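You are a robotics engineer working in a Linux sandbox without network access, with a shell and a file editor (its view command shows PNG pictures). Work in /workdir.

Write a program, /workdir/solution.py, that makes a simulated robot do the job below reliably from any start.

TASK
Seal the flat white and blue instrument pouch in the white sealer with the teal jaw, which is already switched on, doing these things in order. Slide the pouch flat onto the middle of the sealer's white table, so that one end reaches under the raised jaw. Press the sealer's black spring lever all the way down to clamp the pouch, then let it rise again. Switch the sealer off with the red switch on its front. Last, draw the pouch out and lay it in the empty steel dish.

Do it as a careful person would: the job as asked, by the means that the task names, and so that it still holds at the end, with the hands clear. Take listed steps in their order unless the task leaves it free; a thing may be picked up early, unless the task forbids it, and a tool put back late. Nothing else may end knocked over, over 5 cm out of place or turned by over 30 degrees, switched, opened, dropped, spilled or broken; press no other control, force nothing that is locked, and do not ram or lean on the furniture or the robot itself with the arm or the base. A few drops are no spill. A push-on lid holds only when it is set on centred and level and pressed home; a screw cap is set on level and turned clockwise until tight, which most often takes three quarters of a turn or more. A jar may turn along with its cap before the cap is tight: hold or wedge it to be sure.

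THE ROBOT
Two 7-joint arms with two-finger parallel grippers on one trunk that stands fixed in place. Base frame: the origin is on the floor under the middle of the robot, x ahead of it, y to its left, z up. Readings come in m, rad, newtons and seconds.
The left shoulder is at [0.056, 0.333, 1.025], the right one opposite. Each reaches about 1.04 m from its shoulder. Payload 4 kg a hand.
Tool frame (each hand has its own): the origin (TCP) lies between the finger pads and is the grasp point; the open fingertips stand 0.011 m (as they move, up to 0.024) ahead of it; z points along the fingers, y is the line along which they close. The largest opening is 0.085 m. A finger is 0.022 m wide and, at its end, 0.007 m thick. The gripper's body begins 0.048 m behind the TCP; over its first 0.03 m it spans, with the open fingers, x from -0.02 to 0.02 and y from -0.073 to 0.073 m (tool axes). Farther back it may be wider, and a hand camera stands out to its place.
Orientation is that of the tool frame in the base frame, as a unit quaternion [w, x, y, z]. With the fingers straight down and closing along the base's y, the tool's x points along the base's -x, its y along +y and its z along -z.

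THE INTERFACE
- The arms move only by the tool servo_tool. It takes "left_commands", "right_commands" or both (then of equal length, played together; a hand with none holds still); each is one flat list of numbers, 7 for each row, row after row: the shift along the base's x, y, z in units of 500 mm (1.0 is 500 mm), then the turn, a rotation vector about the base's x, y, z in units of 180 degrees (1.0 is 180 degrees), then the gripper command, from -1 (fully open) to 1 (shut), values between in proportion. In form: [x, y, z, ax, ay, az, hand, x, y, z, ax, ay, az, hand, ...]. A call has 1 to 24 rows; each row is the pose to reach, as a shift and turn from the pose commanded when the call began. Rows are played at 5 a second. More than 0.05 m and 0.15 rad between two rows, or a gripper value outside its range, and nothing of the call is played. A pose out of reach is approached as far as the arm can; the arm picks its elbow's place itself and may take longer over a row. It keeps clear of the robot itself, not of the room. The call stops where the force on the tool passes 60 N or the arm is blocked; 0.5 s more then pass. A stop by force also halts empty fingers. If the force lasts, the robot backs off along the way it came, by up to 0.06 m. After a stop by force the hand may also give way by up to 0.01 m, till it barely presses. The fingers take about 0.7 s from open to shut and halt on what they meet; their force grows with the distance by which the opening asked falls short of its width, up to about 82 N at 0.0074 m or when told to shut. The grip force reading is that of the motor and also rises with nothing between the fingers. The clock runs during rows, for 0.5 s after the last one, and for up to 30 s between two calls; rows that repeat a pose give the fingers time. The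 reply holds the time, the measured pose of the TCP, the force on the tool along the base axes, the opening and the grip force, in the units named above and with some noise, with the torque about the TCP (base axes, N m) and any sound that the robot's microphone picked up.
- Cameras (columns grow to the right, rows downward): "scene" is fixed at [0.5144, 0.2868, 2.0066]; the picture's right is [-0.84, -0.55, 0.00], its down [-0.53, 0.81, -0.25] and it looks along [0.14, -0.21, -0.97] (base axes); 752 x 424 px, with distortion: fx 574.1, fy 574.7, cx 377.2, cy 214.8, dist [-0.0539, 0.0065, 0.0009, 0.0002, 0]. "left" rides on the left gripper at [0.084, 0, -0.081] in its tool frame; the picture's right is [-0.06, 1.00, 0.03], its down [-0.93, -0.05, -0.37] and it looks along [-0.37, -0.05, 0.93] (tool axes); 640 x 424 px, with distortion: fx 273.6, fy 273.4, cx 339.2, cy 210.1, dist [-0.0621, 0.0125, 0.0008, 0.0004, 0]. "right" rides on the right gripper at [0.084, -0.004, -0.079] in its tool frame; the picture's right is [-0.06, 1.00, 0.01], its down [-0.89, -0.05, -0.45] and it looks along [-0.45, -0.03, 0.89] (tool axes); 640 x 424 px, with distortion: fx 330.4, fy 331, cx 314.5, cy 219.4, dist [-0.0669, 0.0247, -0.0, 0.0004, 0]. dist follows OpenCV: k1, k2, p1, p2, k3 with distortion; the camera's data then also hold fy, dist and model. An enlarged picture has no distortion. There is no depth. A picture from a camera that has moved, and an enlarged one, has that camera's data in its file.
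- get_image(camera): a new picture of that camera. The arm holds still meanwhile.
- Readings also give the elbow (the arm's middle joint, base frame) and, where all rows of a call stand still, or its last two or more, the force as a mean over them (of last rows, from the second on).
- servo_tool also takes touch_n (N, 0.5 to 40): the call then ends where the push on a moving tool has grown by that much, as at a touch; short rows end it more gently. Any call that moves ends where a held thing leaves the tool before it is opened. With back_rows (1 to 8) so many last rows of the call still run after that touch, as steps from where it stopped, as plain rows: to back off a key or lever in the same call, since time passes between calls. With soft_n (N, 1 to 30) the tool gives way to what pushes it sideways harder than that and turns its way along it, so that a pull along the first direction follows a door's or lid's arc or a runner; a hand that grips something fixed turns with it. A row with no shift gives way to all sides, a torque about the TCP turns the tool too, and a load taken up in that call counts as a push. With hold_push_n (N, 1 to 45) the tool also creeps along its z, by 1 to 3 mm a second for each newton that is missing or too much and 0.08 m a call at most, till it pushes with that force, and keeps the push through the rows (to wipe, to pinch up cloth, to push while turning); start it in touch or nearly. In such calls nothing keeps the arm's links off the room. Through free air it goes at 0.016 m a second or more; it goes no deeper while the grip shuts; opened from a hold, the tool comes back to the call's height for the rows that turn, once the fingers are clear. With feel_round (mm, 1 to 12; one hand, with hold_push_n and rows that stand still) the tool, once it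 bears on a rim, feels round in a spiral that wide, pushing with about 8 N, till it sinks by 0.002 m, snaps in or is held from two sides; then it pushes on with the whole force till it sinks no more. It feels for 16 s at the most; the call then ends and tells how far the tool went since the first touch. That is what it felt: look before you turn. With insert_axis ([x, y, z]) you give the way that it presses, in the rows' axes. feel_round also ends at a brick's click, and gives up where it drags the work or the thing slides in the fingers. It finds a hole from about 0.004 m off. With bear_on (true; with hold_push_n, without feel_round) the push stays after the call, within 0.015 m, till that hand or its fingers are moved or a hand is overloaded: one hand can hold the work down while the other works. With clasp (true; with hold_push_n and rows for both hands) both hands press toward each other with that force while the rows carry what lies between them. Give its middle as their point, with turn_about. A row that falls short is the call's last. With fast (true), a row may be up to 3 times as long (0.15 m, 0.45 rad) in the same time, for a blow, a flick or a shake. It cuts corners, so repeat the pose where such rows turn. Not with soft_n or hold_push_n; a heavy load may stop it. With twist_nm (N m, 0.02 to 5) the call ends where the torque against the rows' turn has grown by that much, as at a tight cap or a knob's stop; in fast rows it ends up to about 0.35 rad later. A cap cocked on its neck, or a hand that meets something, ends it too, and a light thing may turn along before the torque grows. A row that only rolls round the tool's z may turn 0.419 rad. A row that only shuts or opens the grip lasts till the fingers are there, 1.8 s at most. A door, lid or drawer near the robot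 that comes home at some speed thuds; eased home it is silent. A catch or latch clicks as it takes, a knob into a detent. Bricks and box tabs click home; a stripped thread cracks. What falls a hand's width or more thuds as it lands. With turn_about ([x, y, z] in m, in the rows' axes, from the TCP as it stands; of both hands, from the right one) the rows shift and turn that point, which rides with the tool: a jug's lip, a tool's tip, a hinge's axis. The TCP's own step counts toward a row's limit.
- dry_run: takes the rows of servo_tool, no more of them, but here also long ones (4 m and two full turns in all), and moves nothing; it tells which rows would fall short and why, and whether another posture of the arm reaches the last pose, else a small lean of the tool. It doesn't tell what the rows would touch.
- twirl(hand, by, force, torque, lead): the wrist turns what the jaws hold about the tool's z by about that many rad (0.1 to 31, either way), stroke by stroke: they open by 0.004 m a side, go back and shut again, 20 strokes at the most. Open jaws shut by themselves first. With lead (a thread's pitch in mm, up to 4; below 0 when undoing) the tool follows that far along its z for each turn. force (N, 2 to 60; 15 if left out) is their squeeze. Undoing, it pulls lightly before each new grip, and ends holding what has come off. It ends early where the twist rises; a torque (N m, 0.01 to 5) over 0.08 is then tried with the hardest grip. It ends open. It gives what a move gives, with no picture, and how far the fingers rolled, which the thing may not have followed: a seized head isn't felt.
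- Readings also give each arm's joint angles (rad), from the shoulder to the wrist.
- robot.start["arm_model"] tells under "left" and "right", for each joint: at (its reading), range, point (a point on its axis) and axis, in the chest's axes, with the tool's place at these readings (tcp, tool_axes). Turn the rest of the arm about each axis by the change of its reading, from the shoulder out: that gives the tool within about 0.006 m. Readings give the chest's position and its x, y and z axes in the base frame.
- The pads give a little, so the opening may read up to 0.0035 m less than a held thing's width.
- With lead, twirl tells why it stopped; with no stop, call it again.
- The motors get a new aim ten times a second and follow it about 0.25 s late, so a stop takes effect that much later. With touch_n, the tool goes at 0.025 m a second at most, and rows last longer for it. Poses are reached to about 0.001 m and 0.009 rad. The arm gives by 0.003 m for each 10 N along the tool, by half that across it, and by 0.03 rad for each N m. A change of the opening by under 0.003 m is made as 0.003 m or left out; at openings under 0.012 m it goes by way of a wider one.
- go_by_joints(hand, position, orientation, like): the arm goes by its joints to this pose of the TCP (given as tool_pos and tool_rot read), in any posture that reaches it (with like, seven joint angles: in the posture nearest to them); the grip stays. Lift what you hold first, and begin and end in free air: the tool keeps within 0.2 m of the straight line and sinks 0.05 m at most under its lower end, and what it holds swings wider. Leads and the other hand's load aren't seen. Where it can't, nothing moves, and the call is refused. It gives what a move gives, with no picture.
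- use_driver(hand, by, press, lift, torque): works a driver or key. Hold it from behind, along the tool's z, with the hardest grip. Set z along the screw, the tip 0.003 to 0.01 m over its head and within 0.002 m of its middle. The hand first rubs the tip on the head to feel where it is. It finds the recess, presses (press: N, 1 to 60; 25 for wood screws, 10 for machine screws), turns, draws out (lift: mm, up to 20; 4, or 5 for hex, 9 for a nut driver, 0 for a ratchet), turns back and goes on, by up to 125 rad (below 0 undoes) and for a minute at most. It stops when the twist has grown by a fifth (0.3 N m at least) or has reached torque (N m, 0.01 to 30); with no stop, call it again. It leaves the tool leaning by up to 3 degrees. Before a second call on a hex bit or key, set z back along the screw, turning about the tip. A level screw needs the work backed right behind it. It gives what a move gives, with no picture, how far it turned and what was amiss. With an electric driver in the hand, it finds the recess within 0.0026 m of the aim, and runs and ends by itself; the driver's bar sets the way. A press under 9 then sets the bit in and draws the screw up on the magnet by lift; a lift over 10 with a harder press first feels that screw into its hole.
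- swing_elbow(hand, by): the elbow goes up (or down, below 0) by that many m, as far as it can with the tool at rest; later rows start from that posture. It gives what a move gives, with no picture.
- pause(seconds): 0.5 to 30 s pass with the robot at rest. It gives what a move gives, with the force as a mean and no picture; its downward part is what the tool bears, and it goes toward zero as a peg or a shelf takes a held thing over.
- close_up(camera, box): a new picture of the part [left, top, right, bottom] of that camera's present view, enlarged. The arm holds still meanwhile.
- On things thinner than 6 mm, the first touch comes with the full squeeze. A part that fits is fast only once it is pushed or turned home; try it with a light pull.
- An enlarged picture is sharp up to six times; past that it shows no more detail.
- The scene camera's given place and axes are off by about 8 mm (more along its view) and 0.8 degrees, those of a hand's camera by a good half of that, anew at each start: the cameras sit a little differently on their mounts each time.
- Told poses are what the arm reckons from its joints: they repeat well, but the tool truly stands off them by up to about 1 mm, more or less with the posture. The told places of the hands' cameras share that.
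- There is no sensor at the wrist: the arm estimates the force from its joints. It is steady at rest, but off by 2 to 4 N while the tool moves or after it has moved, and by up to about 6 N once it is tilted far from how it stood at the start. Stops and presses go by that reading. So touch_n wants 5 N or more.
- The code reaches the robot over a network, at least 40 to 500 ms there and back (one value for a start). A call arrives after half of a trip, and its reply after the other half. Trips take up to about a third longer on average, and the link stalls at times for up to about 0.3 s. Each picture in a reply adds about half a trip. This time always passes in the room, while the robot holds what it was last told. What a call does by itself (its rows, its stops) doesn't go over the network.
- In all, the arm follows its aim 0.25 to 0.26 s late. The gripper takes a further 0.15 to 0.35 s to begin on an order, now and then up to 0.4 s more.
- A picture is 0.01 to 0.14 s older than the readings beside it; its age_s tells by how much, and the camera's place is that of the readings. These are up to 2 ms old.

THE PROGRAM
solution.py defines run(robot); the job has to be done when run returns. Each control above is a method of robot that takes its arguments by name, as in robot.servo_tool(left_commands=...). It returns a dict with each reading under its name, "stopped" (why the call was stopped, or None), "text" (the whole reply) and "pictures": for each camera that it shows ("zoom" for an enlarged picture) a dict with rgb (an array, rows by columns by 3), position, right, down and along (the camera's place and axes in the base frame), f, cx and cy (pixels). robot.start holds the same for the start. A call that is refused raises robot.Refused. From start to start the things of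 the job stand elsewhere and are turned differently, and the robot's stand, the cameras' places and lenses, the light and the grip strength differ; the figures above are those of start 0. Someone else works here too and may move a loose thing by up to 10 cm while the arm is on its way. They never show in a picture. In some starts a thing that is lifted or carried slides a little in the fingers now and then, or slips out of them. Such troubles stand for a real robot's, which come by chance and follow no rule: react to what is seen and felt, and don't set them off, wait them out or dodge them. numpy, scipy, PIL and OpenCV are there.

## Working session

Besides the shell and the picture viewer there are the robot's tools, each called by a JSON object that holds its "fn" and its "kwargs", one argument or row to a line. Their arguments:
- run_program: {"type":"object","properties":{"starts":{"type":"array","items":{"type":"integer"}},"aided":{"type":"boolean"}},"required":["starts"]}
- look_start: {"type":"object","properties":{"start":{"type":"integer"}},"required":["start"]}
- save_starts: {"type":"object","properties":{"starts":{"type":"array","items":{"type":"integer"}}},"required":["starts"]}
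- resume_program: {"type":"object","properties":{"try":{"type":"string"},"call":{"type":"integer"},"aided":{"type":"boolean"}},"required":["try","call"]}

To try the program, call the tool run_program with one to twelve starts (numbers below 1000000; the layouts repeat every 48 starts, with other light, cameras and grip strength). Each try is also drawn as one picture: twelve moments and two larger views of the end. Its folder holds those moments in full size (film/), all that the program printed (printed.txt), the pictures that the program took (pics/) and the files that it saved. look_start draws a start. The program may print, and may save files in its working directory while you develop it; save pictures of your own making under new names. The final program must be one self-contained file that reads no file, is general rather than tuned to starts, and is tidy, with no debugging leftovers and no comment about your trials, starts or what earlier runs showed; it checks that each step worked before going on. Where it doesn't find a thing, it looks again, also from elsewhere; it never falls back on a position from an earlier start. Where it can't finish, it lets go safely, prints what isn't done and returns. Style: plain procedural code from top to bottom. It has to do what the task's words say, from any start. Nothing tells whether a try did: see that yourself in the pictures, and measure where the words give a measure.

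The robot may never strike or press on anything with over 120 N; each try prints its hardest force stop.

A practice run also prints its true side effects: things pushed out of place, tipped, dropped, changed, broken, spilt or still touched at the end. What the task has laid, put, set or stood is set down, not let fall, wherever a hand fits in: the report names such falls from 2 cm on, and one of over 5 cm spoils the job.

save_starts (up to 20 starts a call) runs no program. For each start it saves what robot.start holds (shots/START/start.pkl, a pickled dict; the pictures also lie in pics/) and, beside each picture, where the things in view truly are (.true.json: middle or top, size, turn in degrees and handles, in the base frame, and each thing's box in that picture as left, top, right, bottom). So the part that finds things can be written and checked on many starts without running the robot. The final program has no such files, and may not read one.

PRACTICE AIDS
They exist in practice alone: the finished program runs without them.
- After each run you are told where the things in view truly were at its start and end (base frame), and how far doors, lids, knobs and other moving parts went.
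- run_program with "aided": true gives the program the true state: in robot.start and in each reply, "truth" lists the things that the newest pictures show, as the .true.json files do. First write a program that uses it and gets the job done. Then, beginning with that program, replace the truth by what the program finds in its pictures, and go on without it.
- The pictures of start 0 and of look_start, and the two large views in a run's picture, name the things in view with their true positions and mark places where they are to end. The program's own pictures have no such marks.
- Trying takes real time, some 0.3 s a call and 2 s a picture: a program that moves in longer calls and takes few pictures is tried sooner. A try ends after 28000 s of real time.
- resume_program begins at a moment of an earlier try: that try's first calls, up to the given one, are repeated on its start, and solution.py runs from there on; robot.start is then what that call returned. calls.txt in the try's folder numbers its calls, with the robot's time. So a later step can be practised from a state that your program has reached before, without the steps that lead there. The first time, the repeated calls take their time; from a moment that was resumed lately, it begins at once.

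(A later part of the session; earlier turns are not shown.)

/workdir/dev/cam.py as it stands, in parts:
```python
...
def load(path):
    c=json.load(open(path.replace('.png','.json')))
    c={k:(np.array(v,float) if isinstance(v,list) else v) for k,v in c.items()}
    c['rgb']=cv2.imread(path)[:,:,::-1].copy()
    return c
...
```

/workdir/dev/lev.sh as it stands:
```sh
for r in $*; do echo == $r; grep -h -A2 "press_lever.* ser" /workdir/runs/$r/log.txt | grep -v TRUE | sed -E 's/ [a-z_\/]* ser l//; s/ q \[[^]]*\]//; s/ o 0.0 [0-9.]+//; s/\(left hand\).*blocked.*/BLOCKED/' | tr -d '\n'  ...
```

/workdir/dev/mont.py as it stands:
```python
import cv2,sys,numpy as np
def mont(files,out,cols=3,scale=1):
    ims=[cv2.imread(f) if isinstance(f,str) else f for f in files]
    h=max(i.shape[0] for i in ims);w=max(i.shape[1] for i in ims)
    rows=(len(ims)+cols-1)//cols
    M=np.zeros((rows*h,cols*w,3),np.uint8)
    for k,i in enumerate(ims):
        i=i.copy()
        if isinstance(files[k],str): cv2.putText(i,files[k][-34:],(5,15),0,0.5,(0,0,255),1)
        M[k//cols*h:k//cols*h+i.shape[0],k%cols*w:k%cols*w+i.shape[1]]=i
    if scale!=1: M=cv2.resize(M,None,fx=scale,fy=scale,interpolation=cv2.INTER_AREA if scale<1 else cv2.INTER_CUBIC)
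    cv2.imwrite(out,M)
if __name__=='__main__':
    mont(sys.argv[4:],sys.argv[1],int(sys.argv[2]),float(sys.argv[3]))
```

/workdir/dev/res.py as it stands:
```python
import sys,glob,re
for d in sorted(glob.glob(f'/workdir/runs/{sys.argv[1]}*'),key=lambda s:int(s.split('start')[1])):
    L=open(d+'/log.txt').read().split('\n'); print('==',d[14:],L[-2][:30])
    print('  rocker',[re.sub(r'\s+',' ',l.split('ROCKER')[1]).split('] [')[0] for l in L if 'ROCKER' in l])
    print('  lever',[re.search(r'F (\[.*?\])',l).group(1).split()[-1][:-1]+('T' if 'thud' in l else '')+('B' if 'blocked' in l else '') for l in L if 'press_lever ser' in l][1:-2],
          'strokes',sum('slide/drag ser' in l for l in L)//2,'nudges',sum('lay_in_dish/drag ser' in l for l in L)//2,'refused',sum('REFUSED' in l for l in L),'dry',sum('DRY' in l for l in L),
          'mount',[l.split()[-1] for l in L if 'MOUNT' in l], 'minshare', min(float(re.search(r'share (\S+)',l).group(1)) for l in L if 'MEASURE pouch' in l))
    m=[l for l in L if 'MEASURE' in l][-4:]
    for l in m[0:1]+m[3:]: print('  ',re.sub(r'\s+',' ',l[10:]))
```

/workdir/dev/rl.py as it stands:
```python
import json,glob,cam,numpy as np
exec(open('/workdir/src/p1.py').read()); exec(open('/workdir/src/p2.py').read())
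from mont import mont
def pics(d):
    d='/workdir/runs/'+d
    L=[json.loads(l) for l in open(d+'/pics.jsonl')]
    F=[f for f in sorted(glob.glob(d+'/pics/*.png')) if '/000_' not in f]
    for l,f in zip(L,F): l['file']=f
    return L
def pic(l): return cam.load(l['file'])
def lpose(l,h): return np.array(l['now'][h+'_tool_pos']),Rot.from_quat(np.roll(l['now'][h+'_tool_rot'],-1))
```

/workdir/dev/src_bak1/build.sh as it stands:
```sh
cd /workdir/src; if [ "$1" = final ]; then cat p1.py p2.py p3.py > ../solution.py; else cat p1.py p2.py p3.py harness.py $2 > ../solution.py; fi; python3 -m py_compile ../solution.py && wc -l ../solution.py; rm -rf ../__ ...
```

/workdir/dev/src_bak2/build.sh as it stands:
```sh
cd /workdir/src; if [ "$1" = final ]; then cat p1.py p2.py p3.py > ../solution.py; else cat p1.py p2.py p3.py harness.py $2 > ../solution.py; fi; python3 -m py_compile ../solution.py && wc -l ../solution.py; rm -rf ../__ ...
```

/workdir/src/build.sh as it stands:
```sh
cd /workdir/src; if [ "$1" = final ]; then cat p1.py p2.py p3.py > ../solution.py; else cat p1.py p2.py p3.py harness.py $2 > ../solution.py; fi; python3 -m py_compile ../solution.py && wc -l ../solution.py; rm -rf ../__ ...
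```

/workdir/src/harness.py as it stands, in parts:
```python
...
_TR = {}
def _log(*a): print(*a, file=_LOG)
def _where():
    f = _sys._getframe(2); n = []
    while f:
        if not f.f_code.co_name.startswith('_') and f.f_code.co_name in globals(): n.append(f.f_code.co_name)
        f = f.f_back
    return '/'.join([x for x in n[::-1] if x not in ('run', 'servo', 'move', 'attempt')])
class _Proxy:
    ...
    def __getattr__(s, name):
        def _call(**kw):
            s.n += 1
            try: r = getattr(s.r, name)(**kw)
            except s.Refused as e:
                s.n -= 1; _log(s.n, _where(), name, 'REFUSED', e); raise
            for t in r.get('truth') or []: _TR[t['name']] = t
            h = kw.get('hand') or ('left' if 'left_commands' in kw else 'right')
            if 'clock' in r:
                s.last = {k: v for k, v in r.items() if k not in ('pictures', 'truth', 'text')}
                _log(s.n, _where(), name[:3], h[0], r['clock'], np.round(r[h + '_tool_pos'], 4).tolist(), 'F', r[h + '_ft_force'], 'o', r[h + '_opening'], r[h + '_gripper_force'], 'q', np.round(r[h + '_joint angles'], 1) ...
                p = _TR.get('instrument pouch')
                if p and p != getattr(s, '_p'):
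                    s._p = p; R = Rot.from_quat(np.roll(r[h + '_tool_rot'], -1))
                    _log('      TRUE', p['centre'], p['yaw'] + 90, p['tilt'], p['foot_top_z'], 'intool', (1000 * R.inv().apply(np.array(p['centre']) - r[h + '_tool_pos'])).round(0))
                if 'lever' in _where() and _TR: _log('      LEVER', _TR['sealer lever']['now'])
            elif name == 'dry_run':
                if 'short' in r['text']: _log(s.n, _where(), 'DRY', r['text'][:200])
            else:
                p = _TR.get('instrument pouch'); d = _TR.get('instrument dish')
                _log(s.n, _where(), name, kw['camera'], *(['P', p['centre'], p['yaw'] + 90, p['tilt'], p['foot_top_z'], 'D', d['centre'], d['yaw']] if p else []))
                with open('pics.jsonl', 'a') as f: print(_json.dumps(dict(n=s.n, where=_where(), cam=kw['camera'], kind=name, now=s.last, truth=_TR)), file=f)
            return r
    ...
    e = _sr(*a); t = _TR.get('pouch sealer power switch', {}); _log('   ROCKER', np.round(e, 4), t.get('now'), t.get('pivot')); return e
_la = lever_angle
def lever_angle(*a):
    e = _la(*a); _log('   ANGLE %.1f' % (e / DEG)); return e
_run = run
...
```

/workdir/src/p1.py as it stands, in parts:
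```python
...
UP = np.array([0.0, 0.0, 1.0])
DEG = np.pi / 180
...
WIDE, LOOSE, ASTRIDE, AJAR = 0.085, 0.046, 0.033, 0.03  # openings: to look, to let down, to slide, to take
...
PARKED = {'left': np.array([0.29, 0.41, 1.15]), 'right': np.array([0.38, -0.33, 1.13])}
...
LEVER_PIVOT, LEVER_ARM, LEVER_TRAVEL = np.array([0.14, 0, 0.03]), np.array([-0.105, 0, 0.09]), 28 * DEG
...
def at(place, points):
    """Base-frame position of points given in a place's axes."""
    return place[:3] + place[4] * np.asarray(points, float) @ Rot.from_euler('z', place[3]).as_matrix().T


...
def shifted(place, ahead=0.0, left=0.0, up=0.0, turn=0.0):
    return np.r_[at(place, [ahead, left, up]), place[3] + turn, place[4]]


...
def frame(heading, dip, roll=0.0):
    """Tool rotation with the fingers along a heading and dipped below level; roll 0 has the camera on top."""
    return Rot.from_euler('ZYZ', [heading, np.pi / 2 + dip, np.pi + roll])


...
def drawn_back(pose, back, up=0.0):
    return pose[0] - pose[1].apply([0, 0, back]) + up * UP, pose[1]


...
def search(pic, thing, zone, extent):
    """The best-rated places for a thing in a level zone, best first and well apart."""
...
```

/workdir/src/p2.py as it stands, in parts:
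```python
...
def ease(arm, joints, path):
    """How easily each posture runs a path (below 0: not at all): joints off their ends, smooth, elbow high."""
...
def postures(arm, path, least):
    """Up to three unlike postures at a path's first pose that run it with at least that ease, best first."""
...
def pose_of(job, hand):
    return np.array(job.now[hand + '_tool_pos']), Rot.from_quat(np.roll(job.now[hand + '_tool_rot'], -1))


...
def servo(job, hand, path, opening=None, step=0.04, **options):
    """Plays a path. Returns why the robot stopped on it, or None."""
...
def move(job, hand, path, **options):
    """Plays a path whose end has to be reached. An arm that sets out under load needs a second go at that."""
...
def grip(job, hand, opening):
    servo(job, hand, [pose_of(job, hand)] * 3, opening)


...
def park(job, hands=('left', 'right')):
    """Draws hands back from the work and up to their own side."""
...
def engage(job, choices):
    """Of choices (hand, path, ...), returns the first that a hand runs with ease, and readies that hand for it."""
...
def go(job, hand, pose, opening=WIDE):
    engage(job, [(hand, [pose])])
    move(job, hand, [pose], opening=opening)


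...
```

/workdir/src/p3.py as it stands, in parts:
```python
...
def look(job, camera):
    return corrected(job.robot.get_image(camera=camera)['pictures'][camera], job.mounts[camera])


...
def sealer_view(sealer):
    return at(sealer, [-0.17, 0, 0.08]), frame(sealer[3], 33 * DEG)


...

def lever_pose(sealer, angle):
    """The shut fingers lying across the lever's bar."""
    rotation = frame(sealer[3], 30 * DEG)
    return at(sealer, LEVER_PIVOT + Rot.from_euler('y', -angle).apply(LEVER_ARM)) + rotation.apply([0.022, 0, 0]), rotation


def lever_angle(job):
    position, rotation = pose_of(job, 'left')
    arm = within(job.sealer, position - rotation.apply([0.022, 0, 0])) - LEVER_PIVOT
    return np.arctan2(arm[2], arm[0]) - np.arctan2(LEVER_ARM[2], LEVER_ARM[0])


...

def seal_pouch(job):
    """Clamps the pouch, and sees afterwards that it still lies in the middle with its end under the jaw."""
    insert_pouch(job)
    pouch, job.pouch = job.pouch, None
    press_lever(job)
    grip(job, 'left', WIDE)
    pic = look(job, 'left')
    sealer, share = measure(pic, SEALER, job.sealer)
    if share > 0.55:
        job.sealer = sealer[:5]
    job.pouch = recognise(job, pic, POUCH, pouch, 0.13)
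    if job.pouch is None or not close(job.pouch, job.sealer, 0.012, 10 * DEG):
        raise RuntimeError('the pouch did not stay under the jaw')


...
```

```bash
cd /workdir; for r in runs/03[3-8]*; do echo -n "${r:5}: "; grep -h -A2 "press_lever ser" $r/log.txt | python3 -c "
import sys,re,numpy as np
out=[]
for l in sys.stdin:
    if 'press_lever' in l: out.append([eval(re.search(r'F (\[.*?\])',l).group(1)),('T' if 'thud' in l else '')+('B' if 'blocked' in l else ''),re.search(r'q (\[.*?\])',l).group(1)])
    elif 'LEVER' in l: out[-1].append(l.split()[-1])
if out:
  a,b=out[1:3]; print(a[0],a[3],'push %.0f'%min(45,2.5*np.linalg.norm(a[0])+2),b[0],b[1],b[3],b[2].replace(',',''))
else: print()"; done | sort -k8 -n; sh dev/lev.sh 028_start13
```

```text
033_start10: [0.5, 0.5, 6.9] 13.3 push 19 [-7.7, 1.1, 20.0] T 27.4 [0.5 0.9 0.5 1.3 0.3 0.0 -0.7]
033_start13: [8.7, -0.7, 11.3] 7.9 push 38 [10.4, -0.3, 19.5] TB 16.7 [0.4 0.8 0.5 1.4 0.5 -0.1 -0.9]
033_start15: [6.8, -0.3, 8.9] 9.7 push 30 [11.4, -1.5, 13.8] TB 18.6 [0.5 0.8 0.5 1.4 0.1 -0.1 -0.5]
033_start16: [6.3, -0.1, 5.9] 14.8 push 24 [6.4, 2.4, 23.0] T 27.4 [0.5 0.8 0.5 1.5 0.0 -0.1 -0.4]
033_start21: [10.9, -0.3, 13.0] 8.9 push 44 [11.7, -0.5, 17.1] TB 18.3 [0.5 1.0 0.3 1.0 0.8 0.1 -1.2]
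033_start7: [4.6, -2.3, 7.2] 12.7 push 24 [3.2, -3.2, 24.2] T 27.4 [0.2 0.8 -0.2 1.4 1.9 0.4 -1.9]
034_start17: [6.3, 1.9, 12.2] 10.0 push 37 [9.4, 0.5, 16.6] TB 18.9 [0.6 0.9 0.5 1.3 0.1 -0.1 -0.5]
034_start18: [8.2, -0.9, 7.5] 10.6 push 30 [13.6, -1.7, 11.7] TB 19.3 [0.4 0.9 0.3 1.1 0.5 -0.0 -0.7]
034_start19: [-0.1, 0.2, 3.0] 14.2 push 10 [4.9, 1.7, 10.1] T 27.4 [0.5 0.8 0.5 1.4 0.5 -0.0 -0.9]
034_start22: [2.6, 0.6, 7.2] 12.3 push 21 [-3.3, -0.6, 19.7] T 27.4 [0.2 0.8 -0.1 1.4 -0.2 -0.1 0.3]
034_start23: [8.9, 1.0, 11.9] 8.8 push 39 [11.9, 0.0, 16.4] TB 17.8 [0.6 0.8 0.6 1.4 0.5 -0.1 -0.9]
034_start24: [11.0, 0.2, 14.6] 8.6 push 45 [5.5, 0.8, 22.7] TB 15.8 [0.6 0.9 0.5 1.2 0.5 -0.1 -1.0]
035_start25: [9.3, -2.7, 13.8] 8.1 push 44 [11.8, -3.8, 18.4] TB 17.5 [0.2 0.9 -0.0 1.2 -0.1 -0.1 0.1]
035_start26: [6.1, 0.6, 9.7] 11.0 push 31 [-2.9, 0.8, 32.2] T 27.5 [0.6 0.8 0.7 1.5 0.4 -0.1 -1.0]
035_start27: [2.9, 0.5, 6.8] 12.1 push 21 [3.1, 0.4, 19.5] T 27.4 [0.4 0.9 0.3 1.2 0.7 0.0 -0.9]
035_start28: [8.5, -1.8, 10.7] 11.2 push 36 [8.4, -1.1, 14.3] TB 20.6 [0.6 0.9 0.5 1.2 0.5 0.0 -1.0]
035_start29: [-0.5, 0.6, 7.5] 14.5 push 21 [0.9, 2.0, 21.8] T 27.4 [0.6 0.8 0.7 1.5 0.6 -0.1 -1.1]
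035_start30: [1.2, -3.1, 1.8] 14.6 push 11 [0.4, -0.1, 12.3] T 27.4 [0.6 0.8 0.6 1.5 0.4 -0.2 -0.9]
035_start32: [6.5, 0.6, 11.2] 11.0 push 34 [10.2, 2.4, 14.2] TB 20.9 [0.4 0.8 0.5 1.4 0.4 -0.1 -0.8]
035_start33: [6.2, 0.7, 11.4] 9.7 push 34 [8.1, 0.0, 16.2] TB 19.0 [0.3 0.7 0.3 1.5 -0.2 -0.2 -0.1]
035_start34: [0.1, 2.2, 9.2] 13.8 push 26 [5.3, 0.6, 25.2] T 27.4 [0.3 0.9 -0.2 1.1 1.5 0.3 -1.5]
035_start35: [15.3, -0.1, 11.6] 9.2 push 45 [14.1, 0.0, 19.6] TB 16.9 [0.5 0.8 0.5 1.4 0.3 -0.2 -0.8]
036_start26: [5.6, -0.9, 10.1] 10.9 push 31 [0.5, 0.8, 31.6] T 27.4 [0.6 0.8 0.6 1.5 0.4 -0.1 -0.9]
036_start28: [8.2, -1.6, 10.7] 10.7 push 36 [10.0, -2.6, 15.0] TB 20.5 [0.6 0.9 0.5 1.2 0.6 0.0 -1.0]
036_start32: [7.3, 0.7, 9.2] 11.0 push 31 [12.2, 0.6, 12.8] TB 20.4 [0.5 0.8 0.5 1.4 0.4 -0.2 -0.8]
036_start35: [13.3, 1.2, 12.3] 8.9 push 45 [13.1, 0.1, 19.9] TB 16.9 [0.5 0.8 0.5 1.4 0.3 -0.2 -0.8]
037_start0: [3.1, 0.6, 5.9] 13.7 push 19 [0.5, 0.7, 18.7] T 27.4 [0.3 0.8 0.3 1.5 0.2 -0.2 -0.4]
037_start1: [-1.1, -6.5, 4.2] 13.0 push 22 [2.6, -8.4, 21.9] T 27.4 [0.2 0.8 -0.3 1.4 1.9 0.5 -1.9]
037_start2: [-0.7, -3.0, 5.3] 14.2 push 17 [-2.5, -2.0, 17.5]  27.0 [0.5 0.8 0.5 1.5 0.5 -0.1 -0.8]
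037_start3: [7.4, -1.2, 7.0] 9.1 push 28 [12.0, 1.0, 13.2] TB 19.5 [0.4 0.8 0.4 1.4 -0.1 -0.1 -0.2]
037_start4: [3.7, 2.6, 12.5] 10.0 push 35 [9.0, 3.5, 15.8] TB 19.7 [0.6 0.9 0.5 1.4 0.4 -0.1 -0.8]
037_start5: [9.0, 4.1, 13.3] 9.2 push 43 [13.8, 2.5, 19.6] TB 18.5 [0.6 0.8 0.4 1.3 1.3 0.4 -1.9]
037_start6: [3.8, -3.4, 5.9] 14.0 push 21 [2.3, -1.3, 21.6] T 27.4 [0.4 0.8 0.5 1.4 0.4 -0.1 -0.8]
037_start8: 
038_start8: [11.3, -2.8, 7.9] 11.6 push 37 [11.2, -0.8, 10.3] TB 20.5 [0.5 0.9 0.4 1.2 0.3 -0.0 -0.7]
== 028_start13
113 233.1 [0.9335, 0.2341, 1.0575] F [-1.7, -2.2, 0.3] LEVER -0.0
114 234.4 [0.9188, 0.233, 1.0421] F [0.0, -0.1, -0.3] LEVER -0.0
115 235.8 [0.9119, 0.2335, 1.0364] F [10.9, 0.2, 5.9] LEVER 3.3
116 237.3 [0.8997, 0.2327, 1.0201] F [10.0, 1.4, 14.3] LEVER 11.6
117 238.9 [0.8896, 0.2329, 1.0021] F [2.3, 0.2, 26.6] LEVER 20.2 ANGLE 20.6
118 241.9 [0.8963, 0.2324, 1.0142] F [12.1, 0.5, 14.3] stopped in row 10 BLOCKED LEVER 14.0
--119 245.0 [0.9006, 0.232, 1.0103] F [11.8, -0.2, 16.9] stopped in row 10 BLOCKED LEVER 14.1
--120 248.0 [0.8972, 0.2317, 1.006] F [6.8, -0.5, 19.6] stopped in row 10 BLOCKED LEVER 16.1
--121 249.0 [0.8998, 0.2319, 1.0084] F [7.1, -1.8, 18.0] LEVER 14.5
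122 250.1 [0.9069, 0.2322, 1.0192] F [11.2, -1.6, 11.3] LEVER 9.0
123 251.5 [0.9176, 0.2328, 1.0339] F [9.2, -3.7, 5.1] LEVER 1.5
124 252.9 [0.9299, 0.2367, 1.0487] F [0.1, -1.4, -0.3] LEVER -0.0
125 255.2 [0.7029, 0.2256, 0.9845] F [0.9, -1.6, -1.0] LEVER -0.0
126 256.2 [0.6865, 0.2243, 1.0613] F [1.5, -2.4, 0.3] --141 278.7 [0.9329, 0.2342, 1.0567] F [-0.6, -0.2, 0.1] LEVER -0.0
```

```bash
cd /workdir; sh dev/lev.sh 034_start24; echo; grep "MEASURE sealer" runs/034_start24/log.txt | tail -2; cat > src/x6.py <<'E'

def _run(robot):
    now = robot.pause(seconds=0.5)
    job = SimpleNamespace(robot=robot, now=now, opening={'left': 0, 'right': WIDE})
    robot.get_image(camera='scene')
    t = _TR['sealer table']; job.sealer = np.array(t['top'] + [(t['yaw'] + 90) * DEG, 1])
    def say(tag):
        print(tag, 'angle %.1f' % (lever_angle(job) / DEG), _TR['sealer lever']['now'], job.now['left_ft_force'], job.now['left_torque'], job.now.get('heard'), (job.now['stopped'] or '')[:60], np.round(job.now['left_joint angles'], 3).tolist())
    arc = [lever_pose(job.sealer, angle) for angle in np.radians([-8, 4, 10, 16])]
    ax = frame(job.sealer[3], 100 * DEG).apply(UP).tolist()
    def back():
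        servo(job, 'left', arc[::-1], step=0.006); servo(job, 'left', arc[:1]); servo(job, 'left', arc[:1]); say('up')
    say('0')
    servo(job, 'left', arc[1:], step=0.006); say('a')
    servo(job, 'left', [pose_of(job, 'left')] * 20, hold_push_n=45, insert_axis=ax, bear_on=True); say('bear20')
    print(job.now['text'][-400:])
    job.now = robot.pause(seconds=2); say('pause')
    back()
    for end in (30, 36, 42, 48):
        servo(job, 'left', arc[1:] + [lever_pose(job.sealer, 22 * DEG), drawn_back(lever_pose(job.sealer, 28 * DEG), 0, -0.0024 * (end - 28))], step=0.006); say('pos%d' % end)
        back()
    servo(job, 'left', arc[1:], step=0.006); say('a')
    for i in range(5):
        servo(job, 'left', [pose_of(job, 'left')] * 2, hold_push_n=45, insert_axis=ax, bear_on=True); say('bear2')
        job.now = robot.pause(seconds=2); say('pause')
    back()
    servo(job, 'left', arc[1:], step=0.006); say('a')
    servo(job, 'left', [pose_of(job, 'left')] * 20, hold_push_n=45, insert_axis=ax, feel_round=1); say('feel')
    back()
E
sh src/build.sh dev x6.py
```

```text
== 034_start24
110 228.7 [0.9286, 0.0773, 1.0537] F [0.5, 1.3, 1.8] LEVER -0.0
111 231.6 [0.8994, 0.0808, 1.0255] F [11.0, 0.2, 14.6] LEVER 8.6 ANGLE 8.6
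112 236.8 [0.8917, 0.0804, 1.0072] F [5.5, 0.8, 22.7] thud stopped in row 20 BLOCKED LEVER 15.8
--113 240.3 [0.9238, 0.0774, 1.0332] F [-4.4, 0.2, 6.6] LEVER -0.0
114 243.4 [0.7024, 0.1022, 0.9742] F [-0.6, 1.0, 3.2] LEVER -0.0
115 244.3 [0.7012, 0.0996, 0.9815] F [-0.2, 2.6, 0.1] LEVER -0.0
116 246.6 [0.7011, 0.1001, 0.9815] F [-0.9, 0.8, 1.0] o 0.0851 0.1 
   MEASURE sealer [0.8699 0.0838 0.9011] hd -5.5 sc 0.998 tilt 0.0 0.0 share 1.00 err [-3.1 -1.2  0.1] -0.5
   MEASURE sealer [0.8644 0.0838 0.9011] hd -5.5 sc 0.998 tilt 0.0 0.0 share 0.73 err [-2.6 -1.2  0.1] -0.5
1135 ../solution.py
```

{"fn": "resume_program", "kwargs": {
  "try": "034_start24",
  "call": 110,
  "aided": true
}}

```text
start 24: the program ran to its end; ended at 343 s after 43 calls; force stops 0; side effects: none; picture: runs/039_start24/film.png
truly, at the start (base frame, m): instrument pouch middle [0.592, 0.188, 0.856], turned 108.0 degrees; sealer table top [0.873, 0.085, 0.901], turned -95.0 degrees; sealer lever middle [0.933, 0.079, 0.976], turned to -0.0 degrees (shut 0.0, open 28.0); pouch sealer power switch middle [0.758, 0.02, 0.879], turned to 12.0 degrees (shut -12.0, open 12.0); instrument dish middle [0.675, -0.245, 0.859], turned 4.0 degrees
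truly, at the end (base frame, m): instrument pouch middle [0.828, 0.086, 0.906], turned 86.0 degrees; sealer table top [0.83, 0.087, 0.901], turned -95.0 degrees; sealer lever middle [0.89, 0.082, 0.976], turned to -0.0 degrees (shut 0.0, open 28.0); pouch sealer power switch middle [0.715, 0.022, 0.879], turned to 12.0 degrees (shut -12.0, open 12.0); instrument dish middle [0.675, -0.245, 0.859], turned 4.0 degrees; pouch sealer middle [0.854, 0.085, 0.901], turned -95.0 degrees; pouch sealer cord middle [1.043, -0.125, 0.883]; pouch sealer plug middle [1.102, -0.178, 1.001], turned -95.0 degrees; autoclave cord middle [1.115, 0.347, 0.881]; sponge middle [0.602, -0.46, 0.867]; ultrasonic bath lid middle [0.85, -0.285, 0.986], turned to -0.0 degrees (shut 0.0, open 100.0); ultrasonic bath middle [0.854, -0.285, 0.916], turned -95.0 degrees; cleaning drawer middle [0.741, 0.208, 0.709], slid to 0.0 (shut 0.0, open 0.45)
truly, parts that move: sealer lever turns from 0 (shut) to 28 (open) degrees: -0 at the start, -0 to 19.5 on the way, -0 at the end; pouch sealer power switch turns from -12 (shut) to 12 (open) degrees: 12 at the start, 12 to 12 on the way, 12 at the end; autoclave start button slides from 0 (shut) to 3 (open) mm: -0 at the start, -0 to -0 on the way, -0 at the end; autoclave power switch turns from -12 (shut) to 12 (open) degrees: -12 at the start, -12 to -12 on the way, -12 at the end; autoclave vent valve turns from 0 (shut) to 90 (open) degrees: 0 at the start, 0 to 0 on the way, 0 at the end; cleaning drawer slides from 0 (shut) to 450 (open) mm: 0 at the start, 0 to 0 on the way, 0 at the end; ultrasonic bath lid turns from 0 (shut) to 100 (open) degrees: -0 at the start, -0 to -0 on the way, -0 at the end; ultrasonic bath start button slides from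 0 (shut) to 3 (open) mm: -0 at the start, -0 to -0 on the way, -0 at the end
-0.1, 1.6, 1.1] [-0.09, 0.0, -0.09] None  [0.372, 0.934, 0.042, 0.852, 0.592, 0.384, -0.714]
pos42 angle 17.0 12.9 [5.7, 1.6, 20.1] [0.14, 0.45, -0.32] None stopped in row 22 (left hand): the arm was blocked; the comm [0.552, 0.88, 0.37, 1.187, 0.592, 0.082, -0.948]
up angle -8.0 -0.0 [-1.4, 1.8, 1.1] [0.11, -0.09, -0.39] None  [0.375, 0.932, 0.052, 0.853, 0.557, 0.38, -0.698]
pos48 angle 16.4 11.8 [6.3, 1.8, 19.2] [0.24, 0.61, -0.2] None stopped in row 22 (left hand): the arm was blocked; the comm [0.541, 0.888, 0.353, 1.164, 0.567, 0.096, -0.911]
up angle -8.7 -0.0 [-0.4, 0.3, 1.6] [0.13, 0.17, -0.09] None  [0.374, 0.934, 0.052, 0.843, 0.534, 0.386, -0.663]
a angle 10.4 5.5 [7.6, 1.8, 14.2] [0.07, 0.63, -0.33] None  [0.485, 0.881, 0.257, 1.094, 0.56, 0.187, -0.84]
bear2 angle 12.4 7.5 [1.8, 2.8, 20.6] [0.2, 0.79, -0.34] None  [0.501, 0.881, 0.283, 1.115, 0.56, 0.164, -0.857]
pause angle 15.7 11.0 [-2.4, 4.2, 27.1] [0.28, 1.12, -0.36] None  [0.522, 0.885, 0.321, 1.145, 0.557, 0.133, -0.88]
bear2 angle 19.3 14.8 [-3.2, 4.7, 28.7] [0.17, 1.14, -0.42] None  [0.541, 0.894, 0.353, 1.164, 0.55, 0.105, -0.897]
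pause angle 24.0 19.5 [-4.4, 4.4, 31.8] [0.25, 1.23, -0.37] None  [0.562, 0.908, 0.389, 1.187, 0.541, 0.075, -0.915]
bear2 angle 18.5 12.7 [3.0, 1.6, 20.8] [0.3, 0.82, -0.06] None stopped in row 2 (left hand): the arm was blocked; the comma [0.548, 0.887, 0.363, 1.176, 0.541, 0.094, -0.89]
pause angle 17.8 12.1 [3.1, 1.0, 20.7] [0.31, 0.82, -0.26] None  [0.552, 0.888, 0.372, 1.178, 0.539, 0.086, -0.894]
bear2 angle 20.4 14.8 [-2.2, 3.1, 27.8] [0.41, 1.16, -0.12] None  [0.571, 0.892, 0.403, 1.201, 0.531, 0.058, -0.908]
pause angle 24.5 19.0 [-6.6, 4.4, 32.3] [0.42, 1.17, -0.25] None  [0.59, 0.904, 0.438, 1.223, 0.52, 0.03, -0.922]
bear2 angle 19.2 12.4 [5.1, 1.8, 20.4] [0.32, 0.83, -0.27] None stopped in row 2 (left hand): the arm was blocked; the comma [0.578, 0.883, 0.414, 1.213, 0.52, 0.047, -0.901]
pause angle 18.9 12.2 [4.9, 1.4, 20.2] [0.31, 0.79, -0.22] None  [0.579, 0.883, 0.417, 1.213, 0.52, 0.045, -0.901]
up angle -8.0 -0.0 [-0.3, 1.9, 1.9] [-0.06, 0.09, -0.32] None  [0.386, 0.937, 0.084, 0.843, 0.494, 0.384, -0.649]
a angle 10.7 3.3 [7.0, 1.8, 11.8] [-0.01, 0.78, -0.13] None  [0.48, 0.883, 0.251, 1.087, 0.518, 0.195, -0.794]
feel angle 7.7 -0.0 [4.1, 3.9, 9.0] [-0.05, 0.52, -0.52] None  [0.506, 0.888, 0.286, 1.056, 0.499, 0.241, -0.803]
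up angle -8.0 -0.0 [-1.5, 1.5, 1.8] [-0.03, -0.02, -0.32] None  [0.4, 0.937, 0.11, 0.846, 0.482, 0.38, -0.653]
```

```bash
cd /workdir; cut -c1-420 runs/039_start24/printed.txt
```

```text
0 angle -7.1 -0.0 [-0.3, 0.7, 1.2] [0.12, 0.05, -0.1] None  [0.363, 0.929, 0.016, 0.859, 0.6, 0.387, -0.71]
a angle 8.9 8.2 [9.8, 0.2, 15.3] [0.14, 0.23, -0.17] None  [0.483, 0.883, 0.253, 1.094, 0.635, 0.178, -0.911]
bear20 angle 17.3 15.7 [6.0, 1.2, 23.8] [0.11, 0.38, -0.27] thud stopped in row 20 (left hand): the arm was blocked; the comm [0.611, 0.915, 0.497, 1.215, 0.564, -0.017, -1.014]
gles: [-1.21, 0.356, -1.653, 1.548, -2.789, -1.625, 1.045]
right_elbow: [0.098, -0.466, 1.4209]
left joints allow a turn about the tool's z of: [6.283, -4.189]
chest position: [-0.0007, -0.0, 1.0249]
chest axes: [[1.0, 0.0, 0.0005], [0.0, 1.0, 0.0001], [-0.0005, -0.0001, 1.0]]
heard: thud
stops so far: 1
stopped in row 20 (left hand): the arm was blocked; the commanded pose is now the measured one
pause angle 17.2 15.6 [4.9, 1.8, 24.2] [0.07, 0.42, -0.39] None  [0.611, 0.915, 0.497, 1.215, 0.564, -0.017, -1.014]
up angle -8.0 -0.0 [-0.8, 0.7, 1.9] [-0.07, 0.17, -0.11] None  [0.37, 0.934, 0.044, 0.857, 0.571, 0.374, -0.7]
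pos30 angle 17.2 15.6 [-0.1, 2.9, 27.5] [0.07, 0.33, -0.07] None  [0.559, 0.89, 0.386, 1.178, 0.588, 0.086, -0.953]
up angle -8.0 -0.0 [-0.1, 1.9, 0.9] [0.0, 0.15, -0.2] None  [0.361, 0.939, 0.014, 0.836, 0.604, 0.407, -0.712]
pos36 angle 13.0 10.0 [5.7, 1.8, 17.7] [0.05, 0.3, -0.18] None stopped in row 20 (left hand): the arm was blocked; the comm [0.562, 0.885, 0.398, 1.178, 0.614, 0.061, -0.993]
up angle -8.4 -0.0 [-0.1, 1.6, 1.1] [-0.09, 0.0, -0.09] None  [0.372, 0.934, 0.042, 0.852, 0.592, 0.384, -0.714]
pos42 angle 17.0 12.9 [5.7, 1.6, 20.1] [0.14, 0.45, -0.32] None stopped in row 22 (left hand): the arm was blocked; the comm [0.552, 0.88, 0.37, 1.187, 0.592, 0.082, -0.948]
up angle -8.0 -0.0 [-1.4, 1.8, 1.1] [0.11, -0.09, -0.39] None  [0.375, 0.932, 0.052, 0.853, 0.557, 0.38, -0.698]
pos48 angle 16.4 11.8 [6.3, 1.8, 19.2] [0.24, 0.61, -0.2] None stopped in row 22 (left hand): the arm was blocked; the comm [0.541, 0.888, 0.353, 1.164, 0.567, 0.096, -0.911]
up angle -8.7 -0.0 [-0.4, 0.3, 1.6] [0.13, 0.17, -0.09] None  [0.374, 0.934, 0.052, 0.843, 0.534, 0.386, -0.663]
a angle 10.4 5.5 [7.6, 1.8, 14.2] [0.07, 0.63, -0.33] None  [0.485, 0.881, 0.257, 1.094, 0.56, 0.187, -0.84]
bear2 angle 12.4 7.5 [1.8, 2.8, 20.6] [0.2, 0.79, -0.34] None  [0.501, 0.881, 0.283, 1.115, 0.56, 0.164, -0.857]
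pause angle 15.7 11.0 [-2.4, 4.2, 27.1] [0.28, 1.12, -0.36] None  [0.522, 0.885, 0.321, 1.145, 0.557, 0.133, -0.88]
bear2 angle 19.3 14.8 [-3.2, 4.7, 28.7] [0.17, 1.14, -0.42] None  [0.541, 0.894, 0.353, 1.164, 0.55, 0.105, -0.897]
pause angle 24.0 19.5 [-4.4, 4.4, 31.8] [0.25, 1.23, -0.37] None  [0.562, 0.908, 0.389, 1.187, 0.541, 0.075, -0.915]
bear2 angle 18.5 12.7 [3.0, 1.6, 20.8] [0.3, 0.82, -0.06] None stopped in row 2 (left hand): the arm was blocked; the comma [0.548, 0.887, 0.363, 1.176, 0.541, 0.094, -0.89]
pause angle 17.8 12.1 [3.1, 1.0, 20.7] [0.31, 0.82, -0.26] None  [0.552, 0.888, 0.372, 1.178, 0.539, 0.086, -0.894]
bear2 angle 20.4 14.8 [-2.2, 3.1, 27.8] [0.41, 1.16, -0.12] None  [0.571, 0.892, 0.403, 1.201, 0.531, 0.058, -0.908]
pause angle 24.5 19.0 [-6.6, 4.4, 32.3] [0.42, 1.17, -0.25] None  [0.59, 0.904, 0.438, 1.223, 0.52, 0.03, -0.922]
bear2 angle 19.2 12.4 [5.1, 1.8, 20.4] [0.32, 0.83, -0.27] None stopped in row 2 (left hand): the arm was blocked; the comma [0.578, 0.883, 0.414, 1.213, 0.52, 0.047, -0.901]
pause angle 18.9 12.2 [4.9, 1.4, 20.2] [0.31, 0.79, -0.22] None  [0.579, 0.883, 0.417, 1.213, 0.52, 0.045, -0.901]
up angle -8.0 -0.0 [-0.3, 1.9, 1.9] [-0.06, 0.09, -0.32] None  [0.386, 0.937, 0.084, 0.843, 0.494, 0.384, -0.649]
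a angle 10.7 3.3 [7.0, 1.8, 11.8] [-0.01, 0.78, -0.13] None  [0.48, 0.883, 0.251, 1.087, 0.518, 0.195, -0.794]
feel angle 7.7 -0.0 [4.1, 3.9, 9.0] [-0.05, 0.52, -0.52] None  [0.506, 0.888, 0.286, 1.056, 0.499, 0.241, -0.803]
up angle -8.0 -0.0 [-1.5, 1.5, 1.8] [-0.03, -0.02, -0.32] None  [0.4, 0.937, 0.11, 0.846, 0.482, 0.38, -0.653]
```

```bash
cd /workdir/dev; cat > r2.py <<'E'
from rl import *
exec(open('/workdir/src/p3.py').read())
import pickle
def lp(sealer, angle, y, dh, dip):
    R = frame(sealer[3]+dh*DEG, dip * DEG)
    return at(sealer, LEVER_PIVOT + [0,y,0] + Rot.from_euler('y', -angle*DEG).apply(LEVER_ARM)) + R.apply([0.022, 0, 0]), R
for s in [0,3,6,8,12,13,18,20,21,32,33]:
    st=pickle.load(open(f'/workdir/shots/{s}/start.pkl','rb'))
    arm={k:np.array(v,float) for k,v in dict(st['arm_model']['right'],chest=st['chest position']).items()}
    T=json.load(open(sorted(glob.glob(f'/workdir/shots/{s}/pics/*scene.true.json'))[0])); T=T if isinstance(T,list) else T.get('things') or T.get('truth')
    t=[x for x in T if x['name']=='sealer table'][0]; S=np.array(t['top']+[(t['yaw']+90)*DEG,1])
    out=[]
    for y,dh,dip in [(-.08,0,30),(-.08,15,30),(-.08,25,30),(-.08,25,20),(-.1,25,20)]:
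        path=[lp(S,a,y,dh,dip) for a in (-8,28)]
        P=postures(arm,path,0.0)
        out.append('%.2f/%.1f'%(ease(arm,np.array(P),path).max(),P[0][3]) if P else '   -    ')
    print(s,S[:2],*out)
E
python3 r2.py; python3 -c "
from rl import *
L=pics('034_start24'); F=[l['file'] for l in L if l['where'] in('seal_pouch/look',)]+[L[1]['file']]
mont(F,'/workdir/view/a.png',2)"
```

```text
0 [0.842 0.283]    -        -        -     0.23/0.4 0.35/0.5
3 [0.861 0.229]    -        -        -     0.35/0.5 0.43/0.6
6 [0.856 0.273]    -        -        -     0.07/0.1 0.20/0.3
8 [0.886 0.089] 0.01/0.0 0.45/0.6 0.51/0.7 0.53/0.9 0.54/1.0
12 [0.882 0.05 ] 0.34/0.5 0.53/0.7 0.54/0.8 0.55/1.0 0.56/1.1
13 [0.872 0.232]    -        -        -     0.26/0.4 0.36/0.5
18 [0.908 0.137]    -        -     0.08/0.1 0.44/0.6 0.49/0.7
20 [0.84  0.257]    -        -        -     0.37/0.5 0.45/0.6
21 [0.902 0.064] 0.09/0.1 0.40/0.5 0.44/0.6 0.51/0.9 0.52/0.9
32 [0.852 0.251]    -        -        -     0.31/0.5 0.40/0.6
33 [0.835 0.275]    -        -        -     0.33/0.5 0.40/0.6
```

View /workdir/view/a.png

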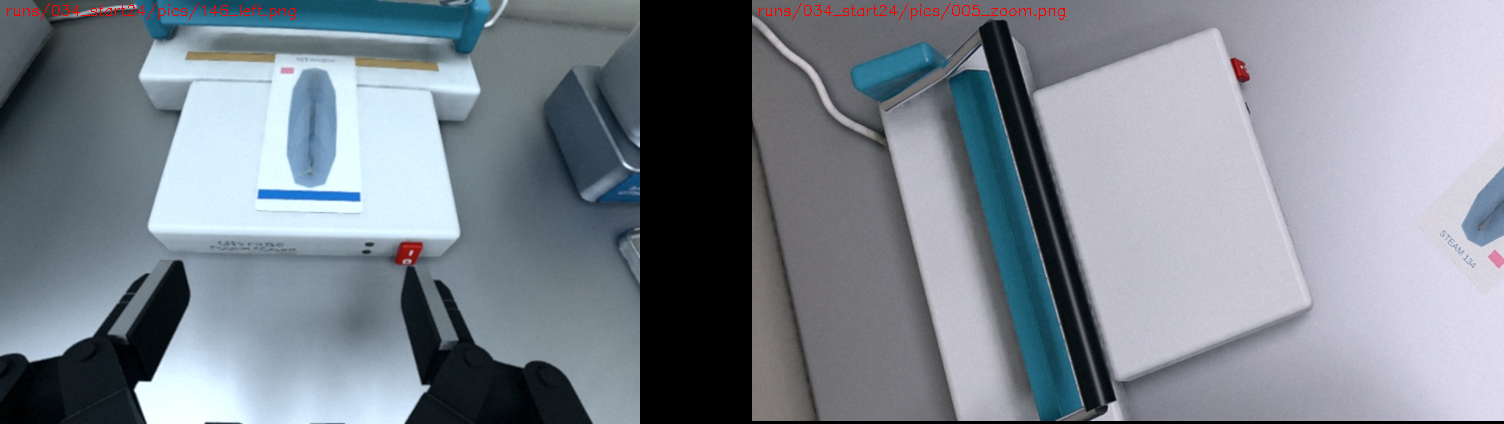

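```bash
cd /workdir; cp -r src dev/src_bak3; python3 - <<'E'
p='src/p3.py'; s=open(p).read()
a=s.index('def lever_pose('); b=s.index('def seal_pouch')
s=s[:a]+'''def lever_pose(sealer, hand, angle):
    """A hand's shut fingers lying across its side of the lever's bar."""
    aside, turn = {'left': (0.07, 0.0), 'right': (-0.1, 25 * DEG)}[hand]
    rotation = frame(sealer[3] + turn, 16 * DEG)
    bar = at(sealer, LEVER_PIVOT + [0, aside, 0] + Rot.from_euler('y', -angle).apply(LEVER_ARM))
    return bar + rotation.apply([0.022, 0, 0.003]), rotation


def swing_lever(job, start, end):
    """Carries the aim of both hands along the lever's arc. Returns how far the bar then is above its lowest."""
    arc = [lever_pose(job.sealer, 'left', angle)[0] for angle in np.linspace(start, end, 2 + int(20 * abs(end - start)))]
    commands = [float(number) for point in arc[1:] for number in (*(point - arc[0]) / 0.5, 0, 0, 0, 1)]
    job.now = job.robot.servo_tool(left_commands=commands, right_commands=commands)
    return pose_of(job, 'left')[0][2] - lever_pose(job.sealer, 'left', LEVER_TRAVEL)[0][2]


def press_lever(job):
    """Presses the lever with both hands, aiming ever deeper as the arms give, till it stops. Then eases it up."""
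    clear = -9 * DEG
    approaches = {hand: [lever_pose(shifted(job.sealer, x), hand, clear) for x in (-0.1, 0)] for hand in PARKED}
    park(job)
    for hand, approach in approaches.items():
        engage(job, [(hand, approach + [lever_pose(job.sealer, hand, LEVER_TRAVEL)])])
    for hand, approach in approaches.items():
        move(job, hand, approach, opening=0)
    aim, gap, home = LEVER_TRAVEL, swing_lever(job, clear, LEVER_TRAVEL), False
    while not (home or job.now['stopped'] or gap < -0.012 or aim > 46 * DEG):
        aim, before, gap = aim + 1.5 * DEG, gap, swing_lever(job, aim, aim + 1.5 * DEG)
        home = abs(gap - before) < 0.0008 and abs(gap) < 0.008
    swing_lever(job, aim, clear)
    for hand, approach in approaches.items():
        move(job, hand, approach[:1])
    if not home:
        raise RuntimeError('the lever did not come to its stop')


'''+s[b:]
s=s.replace("""    grip(job, 'left', WIDE)
    pic = look(job, 'left')""","""    go(job, 'left', sealer_view(job.sealer))
    pic = look(job, 'left')""")
open(p,'w').write(s)
p='src/harness.py'; s=open(p).read()
s=s.replace("""_la = lever_angle
def lever_angle(*a):
    e = _la(*a); _log('   ANGLE %.1f' % (e / DEG)); return e""","""_la = swing_lever
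def swing_lever(job, a, b):
    e = _la(job, a, b); _log('   GAP aim %.1f gap %.1f true %s' % (b / DEG, e * 1000, _TR.get('sealer lever', {}).get('now')), job.now['left_ft_force'], job.now['right_ft_force'], job.now['right_tool_pos'], np.round(job.now['right_joint angles'], 1).tolist(), job.now.get('heard') or '', (job.now['stopped'] or '')[:70]); return e""")
s=s.replace("""                if 'lever' in _where() and _TR: _log('      LEVER', _TR['sealer lever']['now'])\n""","")
open(p,'w').write(s)
p='dev/res.py'; s=open(p).read()
a=s.index("[re.search(r'F"); b=s.index("          'strokes'")
s=s[:a]+"[' '.join(l.split()[2:7:2]) for l in L if 'GAP' in l][-3:-1],\n"+s[b:]
open(p,'w').write(s)
E
sh src/build.sh
```

```text
1107 ../solution.py
```

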